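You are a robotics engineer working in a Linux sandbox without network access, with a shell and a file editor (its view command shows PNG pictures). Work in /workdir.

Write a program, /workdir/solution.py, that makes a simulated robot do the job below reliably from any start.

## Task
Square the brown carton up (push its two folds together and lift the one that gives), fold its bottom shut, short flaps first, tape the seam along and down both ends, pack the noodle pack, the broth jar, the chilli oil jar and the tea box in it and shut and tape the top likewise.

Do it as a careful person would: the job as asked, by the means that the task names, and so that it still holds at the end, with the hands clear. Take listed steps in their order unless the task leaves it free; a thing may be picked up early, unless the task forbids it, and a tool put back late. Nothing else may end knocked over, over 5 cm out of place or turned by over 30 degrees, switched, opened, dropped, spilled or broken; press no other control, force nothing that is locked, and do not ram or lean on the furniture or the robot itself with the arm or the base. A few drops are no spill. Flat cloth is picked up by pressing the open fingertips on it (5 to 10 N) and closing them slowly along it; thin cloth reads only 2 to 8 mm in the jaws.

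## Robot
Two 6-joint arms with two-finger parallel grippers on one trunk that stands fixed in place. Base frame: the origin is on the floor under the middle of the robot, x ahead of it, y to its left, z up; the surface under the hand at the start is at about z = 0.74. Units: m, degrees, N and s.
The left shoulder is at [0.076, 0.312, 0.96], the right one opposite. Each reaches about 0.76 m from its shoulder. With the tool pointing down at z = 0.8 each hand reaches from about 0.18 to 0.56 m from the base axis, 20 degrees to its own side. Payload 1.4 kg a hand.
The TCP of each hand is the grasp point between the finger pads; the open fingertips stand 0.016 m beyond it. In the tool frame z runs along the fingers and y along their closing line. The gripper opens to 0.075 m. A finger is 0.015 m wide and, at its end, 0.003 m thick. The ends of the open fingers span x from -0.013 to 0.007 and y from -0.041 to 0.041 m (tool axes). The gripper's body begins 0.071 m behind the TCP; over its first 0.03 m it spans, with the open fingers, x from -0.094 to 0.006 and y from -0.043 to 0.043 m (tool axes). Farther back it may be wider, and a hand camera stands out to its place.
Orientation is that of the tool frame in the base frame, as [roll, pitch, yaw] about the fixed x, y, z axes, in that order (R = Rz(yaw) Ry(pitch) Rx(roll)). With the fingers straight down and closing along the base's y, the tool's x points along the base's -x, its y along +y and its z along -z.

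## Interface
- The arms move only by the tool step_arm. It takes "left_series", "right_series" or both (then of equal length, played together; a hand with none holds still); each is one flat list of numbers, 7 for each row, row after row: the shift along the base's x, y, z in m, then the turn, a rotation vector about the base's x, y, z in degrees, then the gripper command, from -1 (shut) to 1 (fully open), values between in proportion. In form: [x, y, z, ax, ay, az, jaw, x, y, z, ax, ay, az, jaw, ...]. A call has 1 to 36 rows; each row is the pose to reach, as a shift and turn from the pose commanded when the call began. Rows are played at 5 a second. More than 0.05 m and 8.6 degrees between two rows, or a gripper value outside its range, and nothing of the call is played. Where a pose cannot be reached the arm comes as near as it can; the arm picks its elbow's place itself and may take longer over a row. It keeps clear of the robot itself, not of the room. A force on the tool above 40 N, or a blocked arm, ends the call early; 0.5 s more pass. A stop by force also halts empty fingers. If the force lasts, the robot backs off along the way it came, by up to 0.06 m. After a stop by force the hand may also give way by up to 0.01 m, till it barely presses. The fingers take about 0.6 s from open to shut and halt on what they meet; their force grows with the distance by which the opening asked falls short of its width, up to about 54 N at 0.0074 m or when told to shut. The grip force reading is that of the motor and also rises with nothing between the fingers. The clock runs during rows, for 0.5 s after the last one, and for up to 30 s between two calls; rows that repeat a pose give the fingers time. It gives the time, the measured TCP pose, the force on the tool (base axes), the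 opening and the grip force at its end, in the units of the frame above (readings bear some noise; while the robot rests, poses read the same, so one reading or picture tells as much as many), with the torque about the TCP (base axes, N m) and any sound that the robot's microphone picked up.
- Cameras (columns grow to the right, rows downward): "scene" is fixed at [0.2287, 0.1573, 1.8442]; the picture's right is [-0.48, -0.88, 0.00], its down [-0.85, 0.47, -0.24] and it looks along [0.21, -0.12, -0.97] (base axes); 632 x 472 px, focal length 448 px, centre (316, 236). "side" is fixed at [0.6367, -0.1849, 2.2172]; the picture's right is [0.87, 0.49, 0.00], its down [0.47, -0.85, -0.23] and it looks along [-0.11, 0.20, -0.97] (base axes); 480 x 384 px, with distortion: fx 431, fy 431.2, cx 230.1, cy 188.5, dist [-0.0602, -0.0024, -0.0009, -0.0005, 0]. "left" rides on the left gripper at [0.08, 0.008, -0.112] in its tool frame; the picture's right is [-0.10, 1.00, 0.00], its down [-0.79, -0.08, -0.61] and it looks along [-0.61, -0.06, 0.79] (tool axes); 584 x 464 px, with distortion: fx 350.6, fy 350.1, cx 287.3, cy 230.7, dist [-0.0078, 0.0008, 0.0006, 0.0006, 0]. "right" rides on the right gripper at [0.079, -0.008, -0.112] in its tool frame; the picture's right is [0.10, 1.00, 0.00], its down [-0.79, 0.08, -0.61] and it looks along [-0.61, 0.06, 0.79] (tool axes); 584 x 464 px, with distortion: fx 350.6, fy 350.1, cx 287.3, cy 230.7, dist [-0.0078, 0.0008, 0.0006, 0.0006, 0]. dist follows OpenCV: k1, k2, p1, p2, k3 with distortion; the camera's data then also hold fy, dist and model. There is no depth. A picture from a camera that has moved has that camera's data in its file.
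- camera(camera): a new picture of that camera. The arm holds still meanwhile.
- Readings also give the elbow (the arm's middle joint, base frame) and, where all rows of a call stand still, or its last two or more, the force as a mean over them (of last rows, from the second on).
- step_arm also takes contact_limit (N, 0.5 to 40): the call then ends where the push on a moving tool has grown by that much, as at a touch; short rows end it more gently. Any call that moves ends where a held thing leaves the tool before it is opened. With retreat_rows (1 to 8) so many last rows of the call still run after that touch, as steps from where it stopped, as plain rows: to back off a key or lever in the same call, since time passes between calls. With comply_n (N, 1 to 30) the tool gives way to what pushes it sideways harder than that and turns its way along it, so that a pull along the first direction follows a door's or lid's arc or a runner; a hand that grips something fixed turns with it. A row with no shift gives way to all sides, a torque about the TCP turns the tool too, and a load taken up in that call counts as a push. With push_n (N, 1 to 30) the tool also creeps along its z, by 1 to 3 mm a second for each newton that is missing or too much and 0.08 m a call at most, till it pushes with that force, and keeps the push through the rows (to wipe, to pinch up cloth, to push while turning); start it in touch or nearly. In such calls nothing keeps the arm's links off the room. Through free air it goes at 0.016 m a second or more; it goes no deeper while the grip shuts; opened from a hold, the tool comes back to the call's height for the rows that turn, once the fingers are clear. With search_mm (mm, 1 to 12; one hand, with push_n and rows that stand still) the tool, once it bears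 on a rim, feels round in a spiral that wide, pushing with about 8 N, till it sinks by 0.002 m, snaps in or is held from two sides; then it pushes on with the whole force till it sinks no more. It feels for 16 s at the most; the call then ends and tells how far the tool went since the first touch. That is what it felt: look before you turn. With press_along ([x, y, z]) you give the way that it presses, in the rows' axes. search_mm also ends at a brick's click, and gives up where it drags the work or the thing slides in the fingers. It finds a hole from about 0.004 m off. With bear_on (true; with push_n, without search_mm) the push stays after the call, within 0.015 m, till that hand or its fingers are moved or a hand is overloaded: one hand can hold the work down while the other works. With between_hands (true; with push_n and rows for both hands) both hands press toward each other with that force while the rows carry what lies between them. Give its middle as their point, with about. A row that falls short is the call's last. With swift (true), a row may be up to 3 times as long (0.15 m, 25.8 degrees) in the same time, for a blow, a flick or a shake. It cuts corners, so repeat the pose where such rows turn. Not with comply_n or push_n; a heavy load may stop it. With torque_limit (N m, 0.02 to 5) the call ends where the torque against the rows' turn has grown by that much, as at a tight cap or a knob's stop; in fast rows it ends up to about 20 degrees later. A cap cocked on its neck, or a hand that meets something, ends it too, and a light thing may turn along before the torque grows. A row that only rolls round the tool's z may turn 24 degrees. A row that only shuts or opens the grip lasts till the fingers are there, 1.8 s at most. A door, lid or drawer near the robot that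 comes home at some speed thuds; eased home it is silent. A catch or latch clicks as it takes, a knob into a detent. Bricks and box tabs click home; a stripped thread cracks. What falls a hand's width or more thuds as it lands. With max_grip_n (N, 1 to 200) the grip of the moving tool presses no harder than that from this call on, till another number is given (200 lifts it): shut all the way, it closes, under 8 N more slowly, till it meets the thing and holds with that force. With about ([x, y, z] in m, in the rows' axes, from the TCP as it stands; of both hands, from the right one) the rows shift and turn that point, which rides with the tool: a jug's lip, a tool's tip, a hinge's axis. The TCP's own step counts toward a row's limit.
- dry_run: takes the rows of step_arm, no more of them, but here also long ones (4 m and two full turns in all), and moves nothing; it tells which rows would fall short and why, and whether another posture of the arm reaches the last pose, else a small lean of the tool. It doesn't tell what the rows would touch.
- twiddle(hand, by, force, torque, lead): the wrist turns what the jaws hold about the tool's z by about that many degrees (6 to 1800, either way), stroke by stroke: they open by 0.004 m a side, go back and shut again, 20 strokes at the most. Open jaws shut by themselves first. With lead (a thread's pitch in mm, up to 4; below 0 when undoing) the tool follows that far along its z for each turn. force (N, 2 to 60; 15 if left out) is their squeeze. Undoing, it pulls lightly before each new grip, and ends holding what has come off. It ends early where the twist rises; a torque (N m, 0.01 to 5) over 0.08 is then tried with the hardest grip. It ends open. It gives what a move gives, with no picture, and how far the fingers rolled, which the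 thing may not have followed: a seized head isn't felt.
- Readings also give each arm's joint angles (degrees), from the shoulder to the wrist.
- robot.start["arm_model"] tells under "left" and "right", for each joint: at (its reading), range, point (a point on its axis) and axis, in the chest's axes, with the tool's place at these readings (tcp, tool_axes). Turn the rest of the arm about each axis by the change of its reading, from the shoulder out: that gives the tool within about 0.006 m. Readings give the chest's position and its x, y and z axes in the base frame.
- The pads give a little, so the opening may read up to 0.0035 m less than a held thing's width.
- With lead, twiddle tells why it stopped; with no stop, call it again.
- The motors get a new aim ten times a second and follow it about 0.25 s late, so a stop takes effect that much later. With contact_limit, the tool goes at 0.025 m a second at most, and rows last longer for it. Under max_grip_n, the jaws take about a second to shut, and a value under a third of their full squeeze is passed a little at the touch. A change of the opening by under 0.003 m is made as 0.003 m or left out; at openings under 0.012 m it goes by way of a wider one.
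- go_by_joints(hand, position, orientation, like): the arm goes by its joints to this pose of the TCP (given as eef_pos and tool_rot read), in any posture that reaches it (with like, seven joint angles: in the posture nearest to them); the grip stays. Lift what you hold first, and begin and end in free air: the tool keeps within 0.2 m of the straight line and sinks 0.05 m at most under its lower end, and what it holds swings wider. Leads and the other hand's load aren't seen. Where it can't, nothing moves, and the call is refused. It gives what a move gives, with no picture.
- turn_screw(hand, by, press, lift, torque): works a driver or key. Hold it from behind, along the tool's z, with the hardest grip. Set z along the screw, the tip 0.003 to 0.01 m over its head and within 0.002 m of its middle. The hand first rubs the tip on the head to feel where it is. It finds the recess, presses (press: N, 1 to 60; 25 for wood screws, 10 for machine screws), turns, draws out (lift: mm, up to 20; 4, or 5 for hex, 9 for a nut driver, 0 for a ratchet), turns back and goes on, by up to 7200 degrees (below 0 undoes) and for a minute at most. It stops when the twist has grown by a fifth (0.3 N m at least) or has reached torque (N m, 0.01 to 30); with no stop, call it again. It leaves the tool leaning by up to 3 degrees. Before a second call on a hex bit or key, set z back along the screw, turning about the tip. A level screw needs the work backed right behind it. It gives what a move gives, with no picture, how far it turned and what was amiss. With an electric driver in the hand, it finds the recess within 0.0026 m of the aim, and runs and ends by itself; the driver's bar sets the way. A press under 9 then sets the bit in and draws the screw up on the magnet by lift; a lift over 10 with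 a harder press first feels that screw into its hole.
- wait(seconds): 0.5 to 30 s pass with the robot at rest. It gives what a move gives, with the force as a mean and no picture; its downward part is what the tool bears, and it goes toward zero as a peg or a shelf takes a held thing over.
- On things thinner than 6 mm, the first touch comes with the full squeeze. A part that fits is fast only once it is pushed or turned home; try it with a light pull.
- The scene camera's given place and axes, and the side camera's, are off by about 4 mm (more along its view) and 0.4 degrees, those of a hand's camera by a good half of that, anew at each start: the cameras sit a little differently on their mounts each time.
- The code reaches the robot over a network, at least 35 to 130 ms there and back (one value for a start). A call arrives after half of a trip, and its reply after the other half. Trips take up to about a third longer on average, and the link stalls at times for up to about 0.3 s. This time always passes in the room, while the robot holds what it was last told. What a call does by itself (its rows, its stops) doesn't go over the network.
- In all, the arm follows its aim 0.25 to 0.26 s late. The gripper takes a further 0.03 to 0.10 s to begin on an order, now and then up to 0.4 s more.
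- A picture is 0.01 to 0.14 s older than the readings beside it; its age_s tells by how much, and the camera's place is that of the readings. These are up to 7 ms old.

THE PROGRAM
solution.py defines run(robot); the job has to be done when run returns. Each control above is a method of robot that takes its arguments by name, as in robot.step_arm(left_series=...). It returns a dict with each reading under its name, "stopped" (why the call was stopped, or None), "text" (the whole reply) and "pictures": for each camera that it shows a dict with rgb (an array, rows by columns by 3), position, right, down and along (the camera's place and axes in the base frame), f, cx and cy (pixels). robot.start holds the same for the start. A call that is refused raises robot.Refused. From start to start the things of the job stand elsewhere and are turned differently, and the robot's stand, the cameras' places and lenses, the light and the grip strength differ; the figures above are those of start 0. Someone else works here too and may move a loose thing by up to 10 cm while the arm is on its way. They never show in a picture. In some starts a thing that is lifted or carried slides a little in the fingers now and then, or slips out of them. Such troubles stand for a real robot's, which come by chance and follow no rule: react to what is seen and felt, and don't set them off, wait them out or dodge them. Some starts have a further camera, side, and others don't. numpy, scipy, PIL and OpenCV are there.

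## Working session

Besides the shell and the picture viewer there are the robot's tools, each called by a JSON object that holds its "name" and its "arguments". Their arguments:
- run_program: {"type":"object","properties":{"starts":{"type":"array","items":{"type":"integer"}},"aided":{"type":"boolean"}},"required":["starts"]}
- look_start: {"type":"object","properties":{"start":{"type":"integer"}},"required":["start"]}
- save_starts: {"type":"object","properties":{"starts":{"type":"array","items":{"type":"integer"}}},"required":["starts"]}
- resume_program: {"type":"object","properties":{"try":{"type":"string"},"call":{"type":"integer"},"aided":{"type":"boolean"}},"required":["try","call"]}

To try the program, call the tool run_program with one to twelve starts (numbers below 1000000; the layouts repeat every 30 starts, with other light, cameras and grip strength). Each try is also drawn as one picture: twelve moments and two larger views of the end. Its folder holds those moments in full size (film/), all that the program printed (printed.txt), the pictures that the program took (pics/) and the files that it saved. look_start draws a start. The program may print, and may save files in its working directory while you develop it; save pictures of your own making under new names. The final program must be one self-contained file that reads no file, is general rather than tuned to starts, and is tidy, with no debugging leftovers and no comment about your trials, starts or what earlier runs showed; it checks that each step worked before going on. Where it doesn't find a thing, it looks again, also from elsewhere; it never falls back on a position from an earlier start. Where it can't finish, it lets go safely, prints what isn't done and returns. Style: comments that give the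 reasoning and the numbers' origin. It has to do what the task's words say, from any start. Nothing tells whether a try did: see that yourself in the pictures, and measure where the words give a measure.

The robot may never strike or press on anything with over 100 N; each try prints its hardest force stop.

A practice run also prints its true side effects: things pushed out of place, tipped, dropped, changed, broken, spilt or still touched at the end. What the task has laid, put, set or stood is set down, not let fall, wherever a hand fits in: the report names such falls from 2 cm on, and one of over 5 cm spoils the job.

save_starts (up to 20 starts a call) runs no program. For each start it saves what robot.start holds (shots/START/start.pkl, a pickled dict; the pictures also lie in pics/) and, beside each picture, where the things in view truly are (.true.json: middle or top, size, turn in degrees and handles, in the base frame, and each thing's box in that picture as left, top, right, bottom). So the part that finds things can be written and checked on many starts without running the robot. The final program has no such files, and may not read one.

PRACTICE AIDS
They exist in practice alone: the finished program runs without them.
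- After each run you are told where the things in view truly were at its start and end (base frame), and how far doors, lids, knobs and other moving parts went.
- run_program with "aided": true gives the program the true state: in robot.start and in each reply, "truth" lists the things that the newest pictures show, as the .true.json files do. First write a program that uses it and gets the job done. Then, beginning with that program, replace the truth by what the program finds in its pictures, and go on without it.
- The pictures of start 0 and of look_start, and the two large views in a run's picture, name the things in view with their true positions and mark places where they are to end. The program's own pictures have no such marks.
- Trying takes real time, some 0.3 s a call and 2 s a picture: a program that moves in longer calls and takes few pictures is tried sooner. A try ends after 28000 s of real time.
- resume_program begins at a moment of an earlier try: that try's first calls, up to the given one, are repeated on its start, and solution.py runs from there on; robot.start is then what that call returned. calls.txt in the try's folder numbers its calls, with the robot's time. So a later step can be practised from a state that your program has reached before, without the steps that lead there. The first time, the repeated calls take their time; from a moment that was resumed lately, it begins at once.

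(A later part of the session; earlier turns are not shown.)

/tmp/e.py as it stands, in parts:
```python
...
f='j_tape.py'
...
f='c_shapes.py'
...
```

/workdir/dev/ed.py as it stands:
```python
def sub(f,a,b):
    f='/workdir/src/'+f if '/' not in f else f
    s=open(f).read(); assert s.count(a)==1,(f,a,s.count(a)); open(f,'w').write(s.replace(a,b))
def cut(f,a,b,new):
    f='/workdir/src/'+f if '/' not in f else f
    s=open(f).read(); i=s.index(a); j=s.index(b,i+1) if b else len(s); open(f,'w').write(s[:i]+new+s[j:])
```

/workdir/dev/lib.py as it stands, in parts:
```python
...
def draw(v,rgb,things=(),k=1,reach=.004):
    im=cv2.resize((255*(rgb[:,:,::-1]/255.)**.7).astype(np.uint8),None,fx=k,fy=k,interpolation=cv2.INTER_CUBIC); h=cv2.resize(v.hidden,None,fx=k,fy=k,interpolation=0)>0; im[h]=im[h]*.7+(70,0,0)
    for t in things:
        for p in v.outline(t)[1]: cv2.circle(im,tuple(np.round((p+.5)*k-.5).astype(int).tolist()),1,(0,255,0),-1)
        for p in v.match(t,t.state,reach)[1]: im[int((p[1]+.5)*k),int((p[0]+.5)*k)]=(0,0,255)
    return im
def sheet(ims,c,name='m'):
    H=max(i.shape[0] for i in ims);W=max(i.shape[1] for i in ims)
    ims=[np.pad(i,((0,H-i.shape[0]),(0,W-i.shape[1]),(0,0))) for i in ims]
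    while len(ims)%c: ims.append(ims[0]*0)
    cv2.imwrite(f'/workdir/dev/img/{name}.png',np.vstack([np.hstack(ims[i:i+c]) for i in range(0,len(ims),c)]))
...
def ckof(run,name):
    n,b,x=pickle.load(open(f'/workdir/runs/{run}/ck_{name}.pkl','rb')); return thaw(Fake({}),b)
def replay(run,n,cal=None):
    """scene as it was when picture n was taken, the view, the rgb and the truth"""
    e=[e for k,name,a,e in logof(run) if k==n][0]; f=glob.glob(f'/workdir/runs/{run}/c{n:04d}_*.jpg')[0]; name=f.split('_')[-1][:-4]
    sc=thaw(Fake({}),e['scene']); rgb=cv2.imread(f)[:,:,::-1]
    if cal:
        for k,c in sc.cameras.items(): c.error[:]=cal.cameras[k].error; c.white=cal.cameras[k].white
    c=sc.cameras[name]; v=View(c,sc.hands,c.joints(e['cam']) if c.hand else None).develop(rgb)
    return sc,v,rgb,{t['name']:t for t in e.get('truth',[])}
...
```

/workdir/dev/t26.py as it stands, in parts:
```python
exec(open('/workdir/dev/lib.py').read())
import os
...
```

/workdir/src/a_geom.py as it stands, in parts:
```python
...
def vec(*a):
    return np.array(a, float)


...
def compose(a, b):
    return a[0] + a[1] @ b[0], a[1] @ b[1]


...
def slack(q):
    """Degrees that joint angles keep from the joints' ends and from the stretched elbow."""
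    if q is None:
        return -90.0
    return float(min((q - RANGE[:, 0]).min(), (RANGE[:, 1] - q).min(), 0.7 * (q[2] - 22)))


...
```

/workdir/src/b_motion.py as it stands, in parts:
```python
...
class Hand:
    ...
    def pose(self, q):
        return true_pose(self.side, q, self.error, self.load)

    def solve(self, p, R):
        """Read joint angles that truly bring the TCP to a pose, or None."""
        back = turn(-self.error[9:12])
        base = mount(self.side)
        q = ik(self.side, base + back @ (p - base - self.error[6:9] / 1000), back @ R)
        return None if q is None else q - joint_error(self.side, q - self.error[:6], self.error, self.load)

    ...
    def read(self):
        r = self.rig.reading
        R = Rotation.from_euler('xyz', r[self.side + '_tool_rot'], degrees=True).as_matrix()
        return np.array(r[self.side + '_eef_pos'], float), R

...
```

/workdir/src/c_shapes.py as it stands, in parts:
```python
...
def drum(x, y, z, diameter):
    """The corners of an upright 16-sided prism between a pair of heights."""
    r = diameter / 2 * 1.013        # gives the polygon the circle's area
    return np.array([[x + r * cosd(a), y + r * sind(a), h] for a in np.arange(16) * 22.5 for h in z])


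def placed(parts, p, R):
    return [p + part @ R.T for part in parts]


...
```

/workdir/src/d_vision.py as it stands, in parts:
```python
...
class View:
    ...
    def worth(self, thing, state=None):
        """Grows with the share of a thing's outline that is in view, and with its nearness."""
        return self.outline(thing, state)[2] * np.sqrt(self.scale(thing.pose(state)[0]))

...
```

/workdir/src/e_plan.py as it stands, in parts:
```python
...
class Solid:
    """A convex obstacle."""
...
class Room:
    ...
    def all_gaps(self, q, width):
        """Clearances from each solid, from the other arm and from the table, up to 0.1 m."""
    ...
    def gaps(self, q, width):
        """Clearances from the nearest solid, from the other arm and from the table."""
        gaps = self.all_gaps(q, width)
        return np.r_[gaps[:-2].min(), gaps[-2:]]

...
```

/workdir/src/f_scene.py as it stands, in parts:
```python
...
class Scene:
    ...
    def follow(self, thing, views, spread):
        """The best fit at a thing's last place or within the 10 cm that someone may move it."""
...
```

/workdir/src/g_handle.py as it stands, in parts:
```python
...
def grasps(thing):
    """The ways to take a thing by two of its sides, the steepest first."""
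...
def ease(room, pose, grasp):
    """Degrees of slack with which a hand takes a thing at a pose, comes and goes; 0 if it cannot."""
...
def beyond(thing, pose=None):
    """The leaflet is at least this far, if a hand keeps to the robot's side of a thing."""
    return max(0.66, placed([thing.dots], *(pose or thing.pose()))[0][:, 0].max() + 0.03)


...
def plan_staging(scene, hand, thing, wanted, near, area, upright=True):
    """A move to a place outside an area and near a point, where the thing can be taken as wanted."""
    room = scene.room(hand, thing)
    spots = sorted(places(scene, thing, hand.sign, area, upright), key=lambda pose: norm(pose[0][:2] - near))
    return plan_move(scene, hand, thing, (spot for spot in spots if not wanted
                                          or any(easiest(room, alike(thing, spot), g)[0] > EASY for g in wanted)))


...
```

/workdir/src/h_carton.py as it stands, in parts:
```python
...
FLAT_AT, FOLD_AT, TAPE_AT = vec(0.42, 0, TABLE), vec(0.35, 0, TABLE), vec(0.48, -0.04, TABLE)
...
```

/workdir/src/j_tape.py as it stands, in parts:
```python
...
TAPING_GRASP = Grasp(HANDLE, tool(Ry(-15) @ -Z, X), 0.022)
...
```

```bash
cd /workdir; dev/lg 090_start158 197 262 right tap | cut -c1-170 | head -70; tail -12 runs/090_start158/notes.txt | cut -c1-200
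```

```text
197 side
198 scene
199 side
200 step 0 [ 461 -123  991] tilt 36 [ 14  26  73  59  61 -14] F [4 2 1] w0 
201 step 2 [ 463 -122 1023] tilt 36 [ 15  28  64  66  61 -14] F [-6 -2 -3] w75 
202 step 13 [ 299 -390 1030] tilt 10 [-21  -2  94  78  90   0] F [4 0 2] w75 
203 scene
204 side
205 right
206 scene
207 side
208 step 0 [ 299 -390 1030] tilt 10 [-21  -2  94  78  90   0] F [ 3 -1  2] w75 
209 step 2 [ 303 -391 1058] tilt 10 [-20   0  86  84  90   0] F [-4  2 -5] w75 
210 step 3 [ 299 -390 1028] tilt 10 [-20  -2  95  77  90   0] F [ 4 -1  3] w75 
211 scene
212 side
213 right
214 scene
215 side
216 step 0 [ 299 -390 1028] tilt 10 [-20  -2  95  77  90   0] F [ 6 -1  3] w75 
217 step 2 [ 302 -391 1057] tilt 10 [-21   0  86  84  90   0] F [-3  1 -4] w75 
218 step 3 [ 298 -392 1029] tilt 10 [-21  -2  95  78  90   0] F [4 0 3] w75 
219 scene
220 side
221 right
222 scene
223 side
224 step 0 [ 298 -392 1029] tilt 10 [-21  -2  95  78  90   0] F [ 4 -1  3] w75 
225 step 2 [ 300 -392 1057] tilt 10 [-21   0  86  84  90   0] F [-4  2 -4] w75 
226 step 3 [ 298 -391 1028] tilt 10 [-21  -3  95  77  90   0] F [ 5 -2  3] w75 
227 scene
228 side
229 right
230 scene
231 side
232 step 0 [ 298 -392 1028] tilt 10 [-21  -3  95  77  90   0] F [ 4 -2  4] w75 
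233 step 2 [ 300 -392 1056] tilt 10 [-21   0  86  84  90   0] F [-4  1 -6] w75 
234 step 3 [ 299 -392 1031] tilt 10 [-21  -2  94  78  90   0] F [ 4 -2  4] w75 
235 scene
236 side
237 right
238 scene
239 side
240 step 0 [ 299 -392 1031] tilt 10 [-21  -2  94  78  90   0] F [ 5 -2  4] w75 
241 step 2 [ 302 -392 1061] tilt 10 [-21   0  85  85  90   0] F [-4  0 -5] w75 
242 step 3 [ 299 -391 1030] tilt 10 [-21  -2  94  78  90   0] F [ 5 -2  3] w75 
243 scene
244 side
245 right
246 scene
247 side
248 step 0 [ 299 -391 1030] tilt 10 [-21  -2  94  78  90   0] F [ 4 -1  3] w75 
249 step 2 [ 302 -391 1058] tilt 10 [-21   0  86  84  90   0] F [-4  1 -3] w75 
250 step 3 [ 298 -391 1028] tilt 10 [-21  -2  95  78  90   0] F [ 4 -2  2] w75 
251 scene
252 side
253 right
254 scene
255 side
256 step 0 [ 298 -391 1028] tilt 10 [-21  -2  95  78  90   0] F [ 3 -1  2] w75 
257 step 2 [ 301 -392 1059] tilt 10 [-21   0  86  84  90   0] F [-4  1 -3] w75 
258 step 3 [ 300 -392 1031] tilt 10 [-21  -2  94  78  90   0] F [ 4 -2  3] w75 
259 scene
260 side
261 right
43:0.8 52:3.3 62:4.9 75:5.1 87:5.2
(194) bottom up [476, -39, -29, 90, 90, 92, 90, 94, 0, 0, 0, 0] shear 93 in [0.462, -0.034, 0.896] -28.0 bb=91 bt=4 fb=91 lb=99 rb=99
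(197) bottom up [463, -32, -29, 90, 65, 93, 64, 93, 0, 0, 0, 0] shear 92 in [0.461, -0.036, 0.896] -28.0 bb=53 fb=53 lb=99 rb=99 sup 0.79 n267 d[0.9 1.  0.3 0. ]
== longs call 197 t=403 cpu=24
(199) bottom up [463, -32, -29, 90, 65, 93, 64, 93, 0, 0, 0, 0] shear 92 in [0.461, -0.036, 0.896] -28.0 bb=53 fb=53 lb=99 rb=99 sup 0.77 n262 d[0.9 1.  0.3 0. ]
(207) bottom up [463, -33, -28, 90, 65, 93, 64, 93, 0, 0, 0, 0] shear 92 in [0.461, -0.036, 0.896] -28.0 bb=53 fb=53 lb=99 rb=99 sup 0.73 n345 d[0.9 1.  0.2 0. ]
(215) bottom up [463, -33, -28, 90, 65, 93, 64, 93, 0, 0, 0, 0] shear 92 in [0.461, -0.036, 0.896] -28.0 bb=53 fb=53 lb=99 rb=99 sup 0.74 n352 d[0.9 1.  0.2 0. ]
(223) bottom up [463, -33, -28, 90, 65, 93, 64, 93, 0, 0, 0, 0] shear 92 in [0.461, -0.036, 0.896] -28.0 bb=53 fb=53 lb=99 rb=99 sup 0.73 n348 d[0.9 1.  0.2 0. ]
(231) bottom up [463, -33, -28, 90, 65, 93, 64, 93, 0, 0, 0, 0] shear 92 in [0.461, -0.036, 0.896] -28.0 bb=53 fb=53 lb=99 rb=99 sup 0.74 n351 d[0.9 1.  0.2 0. ]
(239) bottom up [463, -33, -28, 90, 65, 93, 64, 93, 0, 0, 0, 0] shear 92 in [0.461, -0.036, 0.896] -28.0 bb=53 fb=53 lb=99 rb=99 sup 0.73 n346 d[0.9 1.  0.2 0. ]
(247) bottom up [463, -33, -28, 90, 65, 93, 64, 93, 0, 0, 0, 0] shear 92 in [0.461, -0.036, 0.896] -28.0 bb=53 fb=53 lb=99 rb=99 sup 0.73 n344 d[0.9 1.  0.2 0. ]
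(255) bottom up [463, -32, -28, 90, 65, 93, 64, 93, 0, 0, 0, 0] shear 92 in [0.461, -0.036, 0.896] -28.0 bb=53 fb=53 lb=99 rb=99 sup 0.73 n346 d[0.9 1.  0.2 0. ]
```

```bash
cd /workdir && dev/lg 090_start161 645 700 right tap | cut -c1-170 | head -70; tail -8 runs/090_start161/notes.txt | cut -c1-200
```

```text
645 step 3 [ 327 -399  799] tilt 15 [-37  15 139  23  76 102] F [ 2 -3 -6] w22 
646 step 5 [ 325 -397  769] tilt 15 [-37  21 141  15  75 102] F [ 0 -1  2] w22 
647 step 7 [ 325 -394  768] tilt 15 [-37  21 141  14  75 102] F [ 0 -2  1] w52 
648 step 5 [ 318 -408  830] tilt 15 [-40   9 137  32  75  99] F [ 2  1 -4] w52 
649 scene tap [ 355 -359   38] true [ 353 -355  769] 38 t0
650 side tap [ 355 -359   38] true [ 353 -355  769] 38 t0
651 side tap [ 355 -359   38] true [ 353 -355  769] 38 t0
652 scene tap [ 355 -359   38] true [ 353 -355  769] 38 t0
653 right tap [ 355 -359   38] true [ 353 -355  769] 38 t0
654 step 23 [ 299 -394  839] tilt 10 [-22  10 126  39  81 -30] F [ 0 -1  2] w52 
655 step 7 [ 322 -402  818] tilt 10 [-18  14 128  34  82 -60] F [-1 -1  3] w52 
656 right tap [ 354 -353   40] true [ 353 -355  769] 38 t0
657 step 13 [ 300 -391 1031] tilt 10 [-20  -2  94  78  90   0] F [ 1  1 -3] w52 
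658 right tap [ 368 -343   39] true [ 353 -355  769] 38 t0
659 scene tap [ 368 -343   39] true [ 353 -355  769] 38 t0
660 step 13 [ 319 -399  818] tilt 9 [-18  13 128  34  82 -58] F [0 0 2] w52 
661 step 3 [ 320 -400  818] tilt 10 [-18  13 128  34  82 -58] F [ 0  1 -4] w52 
662 right tap [ 354 -353   37] true [ 353 -355  769] 38 t0
663 step 13 [ 300 -390 1031] tilt 10 [-20  -2  94  78  90   0] F [ 1  0 -3] w52 
664 right tap [ 372 -343   38] true [ 353 -355  769] 38 t0
665 scene tap [ 372 -343   38] true [ 353 -355  769] 38 t0
666 step 13 [ 320 -400  817] tilt 9 [-18  14 128  34  82 -58] F [-1  0  4] w52 
667 step 3 [ 322 -400  820] tilt 10 [-18  13 128  34  82 -58] F [ 2 -2 -3] w52 
668 right tap [ 354 -353   37] true [ 353 -355  769] 38 t0
669 step 15 [ 300 -390 1031] tilt 10 [-20  -2  94  78  90   0] F [ 0  1 -3] w52 
670 right tap [ 371 -342   38] true [ 353 -355  769] 38 t0
671 scene tap [ 371 -342   38] true [ 353 -355  769] 38 t0
672 step 13 [ 321 -401  817] tilt 9 [-18  14 128  34  82 -58] F [0 0 3] w52 
673 step 3 [ 322 -400  818] tilt 10 [-18  13 128  34  82 -58] F [ 2 -1 -3] w52 
674 right tap [ 354 -353   37] true [ 353 -355  769] 38 t0
675 step 13 [ 300 -390 1031] tilt 10 [-20  -2  94  78  90   0] F [ 0  2 -4] w52 
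676 right tap [ 371 -342   38] true [ 353 -355  769] 38 t0
677 scene tap [ 371 -342   38] true [ 353 -355  769] 38 t0
678 step 13 [ 320 -401  817] tilt 10 [-18  14 128  34  82 -58] F [0 0 3] w52 
679 step 3 [ 321 -400  819] tilt 9 [-18  13 128  34  82 -58] F [ 1 -1 -3] w52 
680 right tap [ 354 -353   37] true [ 353 -355  769] 38 t0
681 step 13 [ 299 -390 1032] tilt 10 [-20  -2  94  78  90   0] F [-2  1 -4] w52 
682 right tap [ 369 -343   39] true [ 353 -355  769] 38 t0
683 scene tap [ 369 -343   39] true [ 353 -355  769] 38 t0
684 step 13 [ 320 -400  818] tilt 9 [-18  13 128  34  82 -58] F [ 0 -1  3] w52 
685 step 3 [ 320 -400  817] tilt 10 [-18  14 128  34  82 -58] F [-4  2  0] w52 
686 step 3 [ 321 -400  819] tilt 10 [-18  13 128  34  82 -58] F [ 0  0 -4] w52 
687 right tap [ 354 -353   37] true [ 353 -355  769] 38 t0
688 step 13 [ 300 -390 1033] tilt 10 [-20  -2  94  78  90   0] F [ 0  1 -3] w52 
689 right tap [ 372 -343   38] true [ 353 -355  769] 38 t0
690 scene tap [ 372 -343   38] true [ 353 -355  769] 38 t0
691 step 13 [ 320 -400  817] tilt 10 [-18  13 128  34  82 -58] F [ 0 -1  3] w52 
692 step 3 [ 320 -400  818] tilt 9 [-18  13 128  34  82 -58] F [ 0 -1 -4] w52 
693 right tap [ 354 -353   37] true [ 353 -355  769] 38 t0
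694 step 13 [ 300 -390 1032] tilt 10 [-20  -2  94  78  90   0] F [ 0  1 -3] w52 
695 scene tap [ 369 -343   39] true [ 353 -355  769] 38 t0
696 right tap [ 369 -343   39] true [ 353 -355  769] 38 t0
697 step 13 [ 320 -401  818] tilt 9 [-18  13 128  34  82 -58] F [0 0 3] w52 
698 right tap [ 354 -353   37] true [ 353 -355  769] 38 t0
699 step 13 [ 300 -391 1032] tilt 10 [-21  -2  94  78  90   0] F [ 1  0 -2] w52 
125,-3,-5 F-6.1,-0.7 R gun e(s,l,z) [-1 -7  1] roller -9 handle [ 0 -1  1] tilt 91  92 bt=90 fb=90 ft=90 lt=90 rb=90 rt=90
126,-2,-42 F-5.4,-0.1 R gun e(s,l,z) [-1 -7  2] roller -8 handle [-1 -1  1] tilt 91  92 bt=90 fb=90 ft=90 lt=90 rb=90 rt=90
124,4,-35 F-4.0,0.1 R R SNAP gun e(s,l,z) [ 1 -6  0] roller 1 handle [-1 -2  2] tilt 93  92 bt=90 fb=90 ft=90 lt=90 rb=90 rt=90
cut True
(650) upright [476, -34, -30, 90, 90, 90, 90, 90, 90, 90, 90, 90] shear 92 bt=90 fb=90 ft=90 lt=90 rt=90 sup 0.88 n426 d[0.8 0.8 0.2 0. ]
sight side 1.0
taped True 1.0 (651) upright [476, -34, -30, 90, 90, 90, 90, 90, 90, 90, 90, 90] shear 92 bt=90 fb=90 ft=90 lt=90 rt=90
== ttaped call 651 t=1202 cpu=50
```

```bash
cd /workdir && cat > dev/t27.py <<'EOF'
exec(open('/workdir/dev/lib.py').read())
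sc=replay('090_start158',207)[0]; g=sc.gun; print(g.state,[(t.name,t.state[:3].round()) for t in sc.known], sc.sides, sc.right.error.round(1))
room=sc.room(sc.right,g,back=beyond(g))
for gr in grasps(g):
    p,R=compose(g.pose(),gr.pose); qs=[sc.right.solve(x,R) for x in (p,p-.05*R[:,2],p+.03*Z)]
    if qs[0] is not None: print(gr.pose[0].round(3),round(np.degrees(np.arccos(-R[2,2]))),qs[0].round(),[round(slack(q)) for q in qs],[room.gaps(q,gr.open).round(3) for q in qs[:2] if q is not None],ease(room,g.pose(),gr))
ims=[]
for k in (656,658,659,662):
    s,v,rgb,T=replay('090_start161',k); t=s.gun; f=s.follow(t,[v],t.spread); print(k,t.state,f.state,f.good,f.support,f.count,f.doubt, v.worth(t))
    t.state=vec(370,-343,38) if k in (658,659) else f.state; ims.append(cv2.resize(draw(v,rgb,[t],2),(800,620)))
sheet(ims,2)
EOF
python3 dev/t27.py
```

```text
[ 687.062 -467.632   20.181] [('carton', array([463., -32., -29.])), ('noodle pack', array([300., 440., -70.])), ('broth jar', array([ 719., -297.,    0.])), ('chilli oil jar', array([ 300., -460.,  110.])), ('tea box', array([400., 440.,  90.])), ('tape gun', array([ 687., -468.,   20.]))] [-0.55, 0.55] [-0.1 -0.2  0.5  0.5  0.1 -3.3 11.9  0.4 -0.7  0.5  0.  -0.   0.8  2.   1.3 -0.2  0.1 -0.1 -0.2]
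[-0.044 -0.017  0.004] 25 [-26.  70.  50.  41.  72. 139.] [-21, -20, -21] [array([-0.064,  0.1  ,  0.013]), array([-0.072,  0.1  ,  0.058])] 0
[-0.044 -0.017  0.004] 35 [-28.  66.  64.  24.  65. 140.] [-22, -20, -22] [array([-0.072,  0.1  ,  0.012]), array([-0.083,  0.1  ,  0.053])] 0
[-0.044 -0.017  0.004] 42 [-24.  71.  46.  30.  62. -33.] [17, 25, 15] [array([-0.049,  0.1  ,  0.016]), array([-0.062,  0.1  ,  0.054])] 0
[-0.044 -0.017  0.004] 42 [-29.  66.  70.  13.  60. 142.] [-24, -21, -24] [array([-0.076,  0.1  ,  0.011]), array([-0.089,  0.1  ,  0.048])] 0
[-0.069 -0.017  0.004] 10 [-25.  80.  24.  68.  83. 138.] [-20, -19, -90] [array([-0.064,  0.1  ,  0.015]), array([-0.067,  0.1  ,  0.064])] 0
[-0.069 -0.017  0.004] 15 [-26.  72.  42.  55.  79. 137.] [-19, -18, -19] [array([-0.066,  0.1  ,  0.014]), array([-0.07 ,  0.1  ,  0.062])] 0
[-0.069 -0.017  0.004] 25 [-28.  65.  60.  37.  72. 137.] [-19, -17, -19] [array([-0.074,  0.1  ,  0.013]), array([-0.082,  0.1  ,  0.058])] 0
[-0.069 -0.017  0.004] 35 [-24.  71.  43.  39.  66. -36.] [14, 22, 12] [array([-0.052,  0.1  ,  0.016]), array([-0.063,  0.1  ,  0.057])] 0
[-0.069 -0.017  0.004] 35 [-30.  63.  71.  21.  64. 138.] [-20, -18, -20] [array([-0.082,  0.1  ,  0.012]), array([-0.093,  0.1  ,  0.053])] 0
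[-0.069 -0.017  0.004] 42 [-26.  65.  57.  25.  61. -35.] [25, 31, 23] [array([-0.059,  0.1  ,  0.016]), array([-0.072,  0.1  ,  0.054])] 0
[-0.069 -0.017  0.004] 42 [-31.  62.  77.  10.  58. 140.] [-22, -19, -22] [array([-0.086,  0.1  ,  0.011]), array([-0.1  ,  0.1  ,  0.048])] 0
656 [ 354.081 -353.195   39.573] [ 368.164 -343.097   38.644] True 0.975609756097561 40 [3.761 3.129 0.633] 14.728349688282933
658 [ 368.301 -343.208   38.541] [ 352.209 -356.055   37.142] True 0.8367346938775511 41 [1.641 1.83  0.256] 23.052007990579256
659 [ 368.301 -343.208   38.541] [ 355.599 -351.743   39.651] True 0.6808510638297872 64 [1.206 1.452 0.387] 22.771196483802164
662 [ 354.003 -352.964   37.38 ] [ 371.318 -343.411   37.942] True 0.9743589743589743 38 [3.959 3.214 0.709] 15.138973777001373
```

View /workdir/dev/img/m.png

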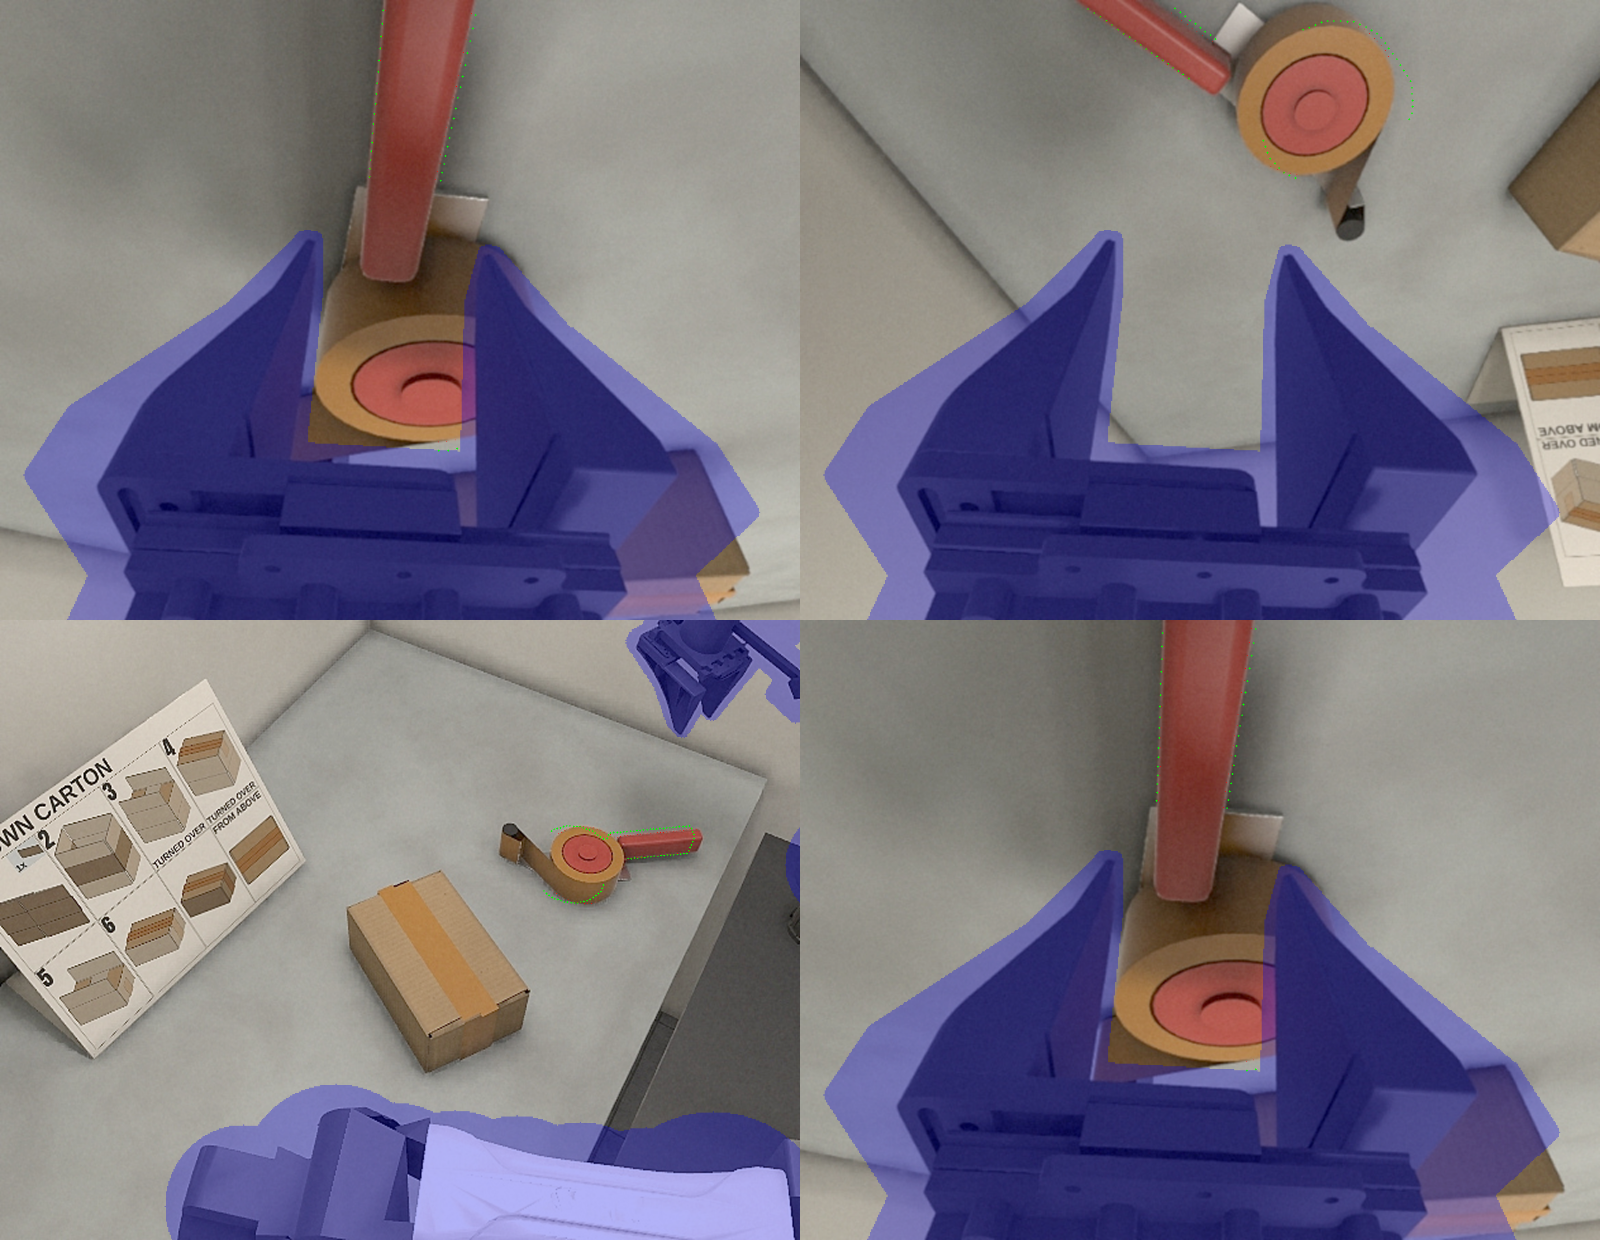

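```bash
cd /workdir && sed -n '/^class Fit/,/^def search/p' src/d_vision.py; sed -n '/^def tape_gun/,/^$/p;' src/c_shapes.py; sed -n '/    def outline/,/    def match/p' src/d_vision.py
```

```text
class Fit:
    """A thing's state fitted to the edges in some views, and how far to trust it."""

    def __init__(self, thing, views, state, spread, sag=0.003, reaches=(0.016, 0.008, 0.004, 0.003)):
        free, eyes, views = np.flatnonzero(spread), [v.eye for v in views], [copy.copy(v) for v in views]
        # What calibration leaves shifts a whole picture: 2 pixels on a hand, half of one if fixed.
        # A hand may also be lower than it seems, which from a low angle looks like a greater distance.
        drift = np.array([(2, 2, sag) if v.camera.hand else (0.5, 0.5, 0) for v in views])
        x = np.zeros(len(free) + drift.size)

        def changed(x):
            new = state.copy()
            new[free] += x[:len(free)] * spread[free]
            return new

        def drifts(x):
            return x[len(free):].reshape(-1, 3) * drift

        def misses(x):
            corners = np.vstack(thing.parts(changed(x)))
            return np.concatenate([v.misses(m, corners, (eye - d[2] * Z, v.axes)) + m[0][:, 3:5] @ d[:2]
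                                   for v, eye, m, d in zip(views, eyes, matches, drifts(x))]) / noise
        for reach in reaches:
            for v, eye, d in zip(views, eyes, drifts(x)):
                v.eye = eye - d[2] * Z
            matches = [v.match(thing, changed(x), reach) for v in views]
            noise = np.concatenate([np.full(len(m[0]), max(0.7, reach * v.scale(thing.pose(state)[0]) / 5))
                                    for v, m in zip(views, matches)])
            x, covariance = robust_fit([(misses, np.arange(len(x)))], x)
        self.state, self.matches, self.sag = changed(x), matches, drifts(x)[0, 2]
        self.doubt = np.zeros(len(state))
        self.doubt[free] = np.sqrt(np.diag(covariance))[:len(free)] * spread[free]
        self.count = int((abs(misses(x)) < 2).sum())
        self.support = self.count / max(1, sum(m[2] for m in matches))
        self.seen = max(v.outline(thing, self.state)[2] for v in views)

    @property
    def good(self):
        """Half of the outline in view lies on edges, and that fixes the place to a few mm."""
        return self.support > 0.5 and self.count >= 15 and self.doubt[:2].max() < 4 and self.doubt[2] < 6


def calibrate(carton, views):
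    """Fit the arms' and cameras' errors so that all views agree on the flat carton.

    Gives the share of the outline that fits in each view.
    """
    cameras = list({v.camera.name: v.camera for v in views}.values())
    # The unknowns: the carton's pose, the cameras' errors, and for each view the joints' play.
    spreads = [vec(20, 20, 3)] + [c.spread for c in cameras]
    spreads += [vec(1, 1, 1, 0.2, 0.2, 0.2) * (1 if v.camera.hand else 0.01) for v in views]
    slots = np.split(np.arange(sum(map(len, spreads))), np.cumsum([len(s) for s in spreads])[:-1])
    spread, first = np.concatenate(spreads), carton.state.copy()

    def unpack(x, k):
        x, view = x * spread, views[k]
        eye, axes = view.camera.pose(view.q, x[slots[1 + cameras.index(view.camera)]])
        play = x[slots[1 + len(cameras) + k]]
        return np.r_[first[:3] + x[:3], first[3:]], (eye + play[:3] / 1000, turn(play[3:]) @ axes)

    def block_of(k, noise):
        def misses(x):
            state, pose = unpack(x, k)
            corners = placed([shape], level(state / 1000), Rz(state[2]))[0]
            return views[k].misses(matches[k], corners, pose) / noise
        return misses, np.r_[slots[0], slots[1 + cameras.index(views[k].camera)], slots[1 + len(cameras) + k]]
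    shape = np.vstack(carton.parts(np.r_[0, 0, 0, first[3:]]))
    # At first each view has the carton some cm off, so it is matched where that view sees it.
    matches = []
    for view in views:
        _, state = search(carton, [view], first, 0.07, first[2] + np.arange(-8, 9, 4))
        matches.append(Fit(carton, [view], state, np.r_[30, 30, 5, np.zeros(9)], 0, (0.02, 0.012)).matches[0])
    x = np.zeros(len(spread))
    for noise, reach in ((30, 0), (6, 0), (2, 0.008), (1, 0.004), (0.5, 0.003), (0.5, 0.003)):
        x, _ = robust_fit([block_of(k, noise) for k in range(len(views))], x, 2)
        for k, view in enumerate(views):
            carton.state, (view.eye, view.axes) = unpack(x, k)
            if reach:
                matches[k] = view.match(carton, carton.state, reach)
    for camera, slot in zip(cameras, slots[1:]):
        camera.error[:] = (x * spread)[slot]
    return np.array([(abs(block_of(k, 1.5)[0](x)) < 1).sum() / max(1, m[2]) for k, m in enumerate(matches)])


def tape_gun():
    """The gun as it lies on its side plate: x toward its nose, the roller on the -y side."""
    shape = [(drum(0.038, 0.009, (-0.024, 0.024), 0.106), 'orange'),
             (drum(0.038, 0.009, (0.024, 0.026), 0.075), 'red'),
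             (block((-0.153, -0.025), (-0.0284, -0.0064), (-0.018, 0.018)), 'red'),
             (drum(0.141, -0.05, (-0.026, 0.026), 0.022), None),
             (block((0.07, 0.145), (-0.055, 0.0), (-0.029, 0.024)), None),
             (block((-0.055, 0.145), (-0.05, 0.03), (-0.029, -0.026)), None)]
    return Thing('tape gun', shape, (0.307, 0.125, 0.058), 360, 4.3)

    def outline(self, thing, state=None):
        """Points of the thing's outline in view, as (corner, corner, share between, normal, part)."""
        parts = thing.parts(state)
        filled = np.zeros(2 * np.array(self.robot.shape), np.uint8)
        rows, first, step = [], 0, max(2.5, 0.005 * self.scale(parts[0].mean(0)))
        for k, part in enumerate(parts):
            at = self.pixels(part)
            hull = cv2.convexHull(at.astype(np.float32), returnPoints=False)[:, 0]
            cv2.fillConvexPoly(filled, np.round(at[hull] * 32 + 8).astype(np.int32), 1, shift=4)
            left = step / 2
            for i, j in zip(hull, np.roll(hull, -1)) if thing.colours[k] else ():
                d = at[j] - at[i]
                length = min(norm(d), 1000) + 1e-9
                rows += [(first + i, first + j, t / length, d[1] / length, -d[0] / length, k)
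                         for t in np.arange(left, length, step)]
                left = (left - length) % step
            first += len(part)
        rows = np.array(rows).reshape(-1, 6)
        at = self.pixels(self.points(rows, np.vstack(parts)))
        outer = np.ones(len(rows), bool)
        for distance in (1.2, 4):
            near = np.clip(np.round((at + distance * rows[:, 3:5]) * 2 + 0.5).astype(int), 0,
                           np.array(filled.shape[::-1]) - 1)
            outer &= filled[near[:, 1], near[:, 0]] == 0
        inside = self.inside(at, 5)
        total = (outer | ~inside).sum()
        rows, at = rows[outer & inside], at[outer & inside]
        free = self.hidden[at[:, 1].astype(int), at[:, 0].astype(int)] == 0
        return rows[free], at[free], free.sum() / max(total, 1)

    @staticmethod
    def points(rows, corners):
        share = rows[:, 2:3]
        return corners[rows[:, 0].astype(int)] * (1 - share) + corners[rows[:, 1].astype(int)] * share

    def match(self, thing, state, reach):
```

```bash
cd /workdir && python3 - <<'EOF'
exec(open('/workdir/dev/lib.py').read())
for n in ('survey','clear','square','longs'):
    sc=ckof('090_start158',n); print(n,sc.sides,sc.gun.state,[t.name for t in sc.known])
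EOF
dev/lg 090_start158 0 50 right tap | grep -v step | cut -c1-120 | awk '{k=$4$5$6$7; if(k!=p) print; p=k}'; dev/lg 090_start158 50 197 right tap | grep -v step | cut -c1-120 | awk '{k=$4$5$6$7; if(k!=p) print; p=k}' | head
```

```text
survey [-0.55, 0.55] [ 686.142 -467.172   20.033] ['carton', 'tape gun', 'noodle pack', 'broth jar', 'chilli oil jar', 'tea box']
clear [-0.55, 0.55] [ 686.142 -467.172   20.033] ['carton', 'tape gun', 'noodle pack', 'broth jar', 'chilli oil jar', 'tea box']
square [-0.55, 0.55] [ 686.142 -467.172   20.033] ['carton', 'tape gun', 'noodle pack', 'broth jar', 'chilli oil jar', 'tea box']
longs [-0.55, 0.55] [ 686.142 -467.172   20.033] ['carton', 'tape gun', 'noodle pack', 'broth jar', 'chilli oil jar', 'tea box']
24 right tap [ 677 -466   20] true [ 679 -469  769] 22 t0
26 right
40 right tap [ 677 -466   20] true [ 679 -469  769] 22 t0
42 scene
85 scene tap [ 686 -467   20] true [ 679 -469  769] 22 t0
94 scene
109 wait 0 [409  31 866] tilt 51 [ 28  34 107   1  54  54] F [ -9 -16  11] w0 
112 scene
148 wait 0 [328 -91 865] tilt 17 [ 37  17 112  41  77 -46] F [0 4 5] w40 
150 scene
194 wait 0 [485 -77 920] tilt 36 [19 35 76 45 63 -9] F [-8 -1  8] w0 
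196 scene
```

```bash
cd /workdir && sed -n '/^def freeze/,/^def checkpoint/p' src/dev.py; sed -n '/^def run/,$p' src/dev.py
```

```text
def freeze(sc):
    T=[sc.carton,sc.gun]+sc.goods
    return pickle.dumps(dict(hands={h.side:{k:(v if k!='held' else v and v.name) for k,v in h.__dict__.items() if k!='rig'} for h in sc.hands},
        cams={n:{k:v for k,v in c.__dict__.items() if k!='hand'} for n,c in sc.cameras.items()},
        things={t.name:{k:v for k,v in t.__dict__.items() if k not in('shape','colours','dots','size','weight','period','spread')} for t in T}, known=[t.name for t in sc.known],
        reading={k:v for k,v in sc.rig.reading.items() if k not in('pictures','truth','text','arm_model')}, extra={k:v for k,v in sc.__dict__.items() if k in getattr(sc,'KEEP',())}))
def thaw(spy,b):
    d=pickle.loads(b); spy.start={**d['reading'],**spy.start,'pictures':{}}; sc=Scene(spy); T={t.name:t for t in [sc.carton,sc.gun]+sc.goods}
    for h in sc.hands: h.__dict__.update(d['hands'][h.side]); h.held=T.get(h.held)
    for n,c in d['cams'].items():
        k=Camera.__new__(Camera); k.__dict__.update(c); k.hand=getattr(sc.rig,n,None); sc.cameras[n]=k
        if k.hand: k.error=k.hand.error
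    sc.fixed=[c for c in sc.cameras.values() if not c.hand]
    for n,t in d['things'].items(): T[n].__dict__.update(t)
    sc.known=[T[n] for n in d['known']]; sc.__dict__.update(d['extra']); return sc
def checkpoint(name, extra=None):
def run(robot):
    sc, extra = begin(robot)
    try: main(sc, extra)
    except Exception as e:
        import traceback; print(f'({sc.rig.robot.n})',repr(e)[:200],' '.join(f'{f.name}:{f.lineno}' for f in traceback.extract_tb(e.__traceback__)[2:]))
    finally: sc.rig.robot.dump(); slacks()
def cstate():
    sc=SCENE[0]; c=sc.carton; r=sc.rig.robot; t={k.replace('brown carton ',''):v for k,v in r.known.items()}; n=truth()
    o=f'({r.n}) {c.posture} {np.round(c.state).astype(int).tolist()}'
    for k,v in n.items():
        if 'wall' in k and 'now' in v: o+=f" shear {180-v['now'] if 'back' in k else v['now']:.0f}"; break
    i=n.get('inside')
    if i: o+=f" in {i['top']} {i['yaw']}"
    return o+' '+' '.join(f"{''.join(w[0] for w in k.split()[:2])}={v['now']:.0f}" for k,v in sorted(n.items()) if 'flap' in k and abs(v['now'])>2.5)
_w=globals().get('watch')
def watch(sc,**k):
    f=_w(sc,**k); note(cstate(),f'sup {f.support:.2f} n{f.count} d{np.round(f.doubt[:4],1)}'); return f
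def note(*a):
    print(*a,file=open('notes.txt','a'))

def gunerr():
    sc=SCENE[0]; t=truth().get('red tape gun'); g=sc.gun
    if t is None or g.grip is None: return 'gun -'
    p,G=compose(sc.right.tcp,g.grip); a,n=seam(sc.carton); e=np.array(t['centre'])-p; hd=np.array(t['handles'][0])-np.array(t['centre'])
    m=G@vec(-.0934,-.0182,0)
    i=truth().get('inside'); ro=f" roller {1000*(np.array(t['centre'])+G@ROLLER-1.4*(hd-m)-(i['top'] if i else sc.carton.centre))@n:.0f}"
    return f"gun e(s,l,z) {np.round(1000*vec(e@a,e@n,e[2])).astype(int)}{ro} handle {np.round(1000*vec((hd-m)@a,(hd-m)@n,(hd-m)[2])).astype(int)} tilt {t['tilt']}"
def itemerr(h):
    t=truth().get(h.held.name)
    return '-' if t is None else f"e{np.round(1000*(vec(*t['centre'])-compose(h.tcp,h.held.grip)[0]))} tilt {t['tilt']}"
def packed():
    sc=SCENE[0]; t=truth('scene'); K=sc.rig.robot.known; i=K['brown carton inside']; a=Rz(wrap(i['yaw']-90,180)+90)@X; n=cross(a,Z); o=f"{i['top']} {i['yaw']}"
    for g in sc.goods:
        if g not in sc.known and g.name in t: d=vec(*t[g.name]['centre'])-i['top']; o+=f" | {g.name[:3]} {d@a*1e3:.0f},{d@n*1e3:.0f},{d[2]*1e3:.0f} tilt {t[g.name]['tilt']}"+(f" yaw {wrap(t[g.name]['yaw']-i['yaw'],g.period):.0f}" if g.period else '')
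    return o
```

```bash
cd /workdir && python3 - <<'EOF'
exec(open('/workdir/dev/ed.py').read())
sub('dev.py', "if k in getattr(sc,'KEEP',())}))", "if k=='sides'}))")
sub('dev.py', "sc.__dict__.update(d['extra']); return sc", "sc.__dict__.update(d['extra'])\n    if not d['extra'] and sc.gun.state is not None: sc.sides[0]=min(-.55,np.vstack(placed(sc.gun.shape,*(sc.gun.taken[0] if sc.gun.taken else sc.gun.pose())))[:,1].min()-.07)\n    return sc")
EOF
cat > dev/t27.py <<'EOF'
exec(open('/workdir/dev/lib.py').read())
sc=replay('090_start158',207)[0]; g=sc.gun; print(sc.sides,beyond(g))
room=sc.room(sc.right,g,back=beyond(g))
for gr in grasps(g):
    p,R=compose(g.pose(),gr.pose); qs=[sc.right.solve(x,R) for x in (p,p-.05*R[:,2],p+.03*Z)]
    if slack(qs[0])>0: print(gr.pose[0].round(3),round(np.degrees(np.arccos(-R[2,2]))),qs[0].round(),[round(slack(q)) for q in qs],[room.all_gaps(q,gr.open)[4:7].round(3) for q in qs[:2] if q is not None],ease(room,g.pose(),gr))
print([ (t.name,t.state[:3]) for t in sc.known])
area=[Solid(drum(*TAPE_AT[:2], (0.6, 0.9), 0.32))]
print(plan_staging(sc,sc.right,g,[TAPING_GRASP],vec(.36,-.36),area))
EOF
python3 dev/t27.py
```

```text
[np.float64(-0.6170712614401537), 0.55] 0.8777889857144163
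[-0.044 -0.017  0.004] 42 [-24.  71.  46.  30.  62. -33.] [17, 25, 15] [array([0.1  , 0.018, 0.1  ]), array([0.1  , 0.005, 0.1  ])] 0
[-0.069 -0.017  0.004] 35 [-24.  71.  43.  39.  66. -36.] [14, 22, 12] [array([0.1  , 0.015, 0.1  ]), array([0.1  , 0.004, 0.1  ])] 0
[-0.069 -0.017  0.004] 42 [-26.  65.  57.  25.  61. -35.] [25, 31, 23] [array([0.1  , 0.008, 0.1  ]), array([ 0.1  , -0.005,  0.1  ])] 0
[('carton', array([463.095, -31.678, -28.838])), ('noodle pack', array([300., 440., -70.])), ('broth jar', array([ 719.078, -297.092,    0.   ])), ('chilli oil jar', array([ 300., -460.,  110.])), ('tea box', array([400., 440.,  90.])), ('tape gun', array([ 687.062, -467.632,   20.181]))]
None
```

```bash
cd /workdir && awk '/== noo/,0' runs/090_start159/notes.txt | cut -c1-200; dev/lg 090_start159 408 437 right bro | cut -c1-170
```

```text
== noo call 418 t=845 cpu=48
(420) upright [353, 0, -88, 90, 90, 90, 90, 90, 0, 0, 0, 0] shear 92 in [0.353, 0.0, 0.748] -88.0 lb=90 rb=91 sup 0.79 n365 d[0.9 0.9 0.2 0. ]
(431) upright [353, 1, -88, 90, 90, 90, 90, 90, 0, 0, 0, 0] shear 92 in [0.353, 0.0, 0.748] -88.0 fb=90 rb=91 sup 0.80 n365 d[0.9 0.9 0.2 0. ]
moved [-47.522  47.987   0.   ] (436) upright [306, 49, -113, 90, 90, 90, 90, 90, 0, 0, 0, 0] shear 92 in [0.303, 0.05, 0.748] -113.0 bb=90 fb=90 rb=90
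408 step 0 [ 300 -390 1028] tilt 9 [-20  -2  94  78  90   0] F [-3  0 -2] w0 
409 step 0 [ 300 -390 1028] tilt 9 [-20  -2  94  78  90   0] F [-2  0 -3] w0 
410 step 0 [ 300 -390 1028] tilt 9 [-20  -2  94  78  90   0] F [-2  0 -2] w0 
411 step 0 [ 300 -390 1028] tilt 9 [-20  -2  94  78  90   0] F [-2  0 -2] w0 
412 step 0 [ 300 -390 1028] tilt 9 [-20  -2  94  78  90   0] F [-2  0 -2] w0 
413 step 0 [ 300 -390 1028] tilt 9 [-20  -2  94  78  90   0] F [-3  0 -1] w0 
414 step 0 [ 300 -390 1028] tilt 9 [-20  -2  94  78  90   0] F [-2  0 -3] w0 
415 step 0 [ 300 -390 1028] tilt 9 [-20  -2  94  78  90   0] F [-3  0 -2] w0 
416 step 0 [ 300 -390 1029] tilt 9 [-20  -2  94  78  90   0] F [-2  0 -1] w0 
417 step 0 [ 301 -390 1029] tilt 9 [-20  -2  94  78  90   0] F [-3  0 -1] w0 
418 side bro [ 587 -352  170] true [ 587 -353  773] -24 t0
419 scene bro [ 587 -352  170] true [ 587 -353  773] -24 t0
420 side bro [ 587 -352  170] true [ 587 -353  773] -24 t0
421 step 3 [ 301 -390 1029] tilt 9 [-20  -2  94  78  90   0] F [-2  0 -1] w0 
422 step 13 [ 589 -344  847] tilt 11 [-6 62 39 72 99 86] F [-10   1   0] w74 
423 right bro [ 587 -352  170] true [ 587 -353  773] -24 t0
424 step 6 [ 588 -360  789] tilt 10 [-8 69 39 68 99 84] F [-13   3   0] w74 
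425 step 3 [ 591 -360  796] tilt 10 [-8 69 38 68 99 84] F [-13   3   1] w74 
426 step 3 [ 591 -359  796] tilt 10 [-8 69 37 69 99 84] F [-4  1  1] w74 
427 step 3 [ 585 -359  784] tilt 9 [-8 70 39 68 99 84] F [-4  2  1] w74 
428 step 7 [ 588 -360  785] tilt 10 [-8 70 38 68 99 84] F [-12   3   0] w51 
429 step 4 [ 595 -360  825] tilt 11 [-8 67 35 71 99 84] F [13 -1 -2] w49 
430 scene bro [ 590 -360  170] true [ 590 -353  773] -27 t0
431 side bro [ 590 -360  170] true [ 590 -353  773] -27 t0
432 step 28 [398 -98 969] tilt 12 [ 31  26  73  70  85 -24] F [8 5 1] w49 
433 step 7 [349 -65 970] tilt 13 [ 40  20  82  69  81 -49] F [7 5 1] w49 
434 step 3 [349 -65 973] tilt 13 [ 40  20  82  69  81 -49] F [ 1 -1 -6] w49 
435 scene bro [ 590 -360  170] true [356 -74 922] 155 t3
436 side bro [ 590 -360  170] true [356 -74 922] 155 t3
```

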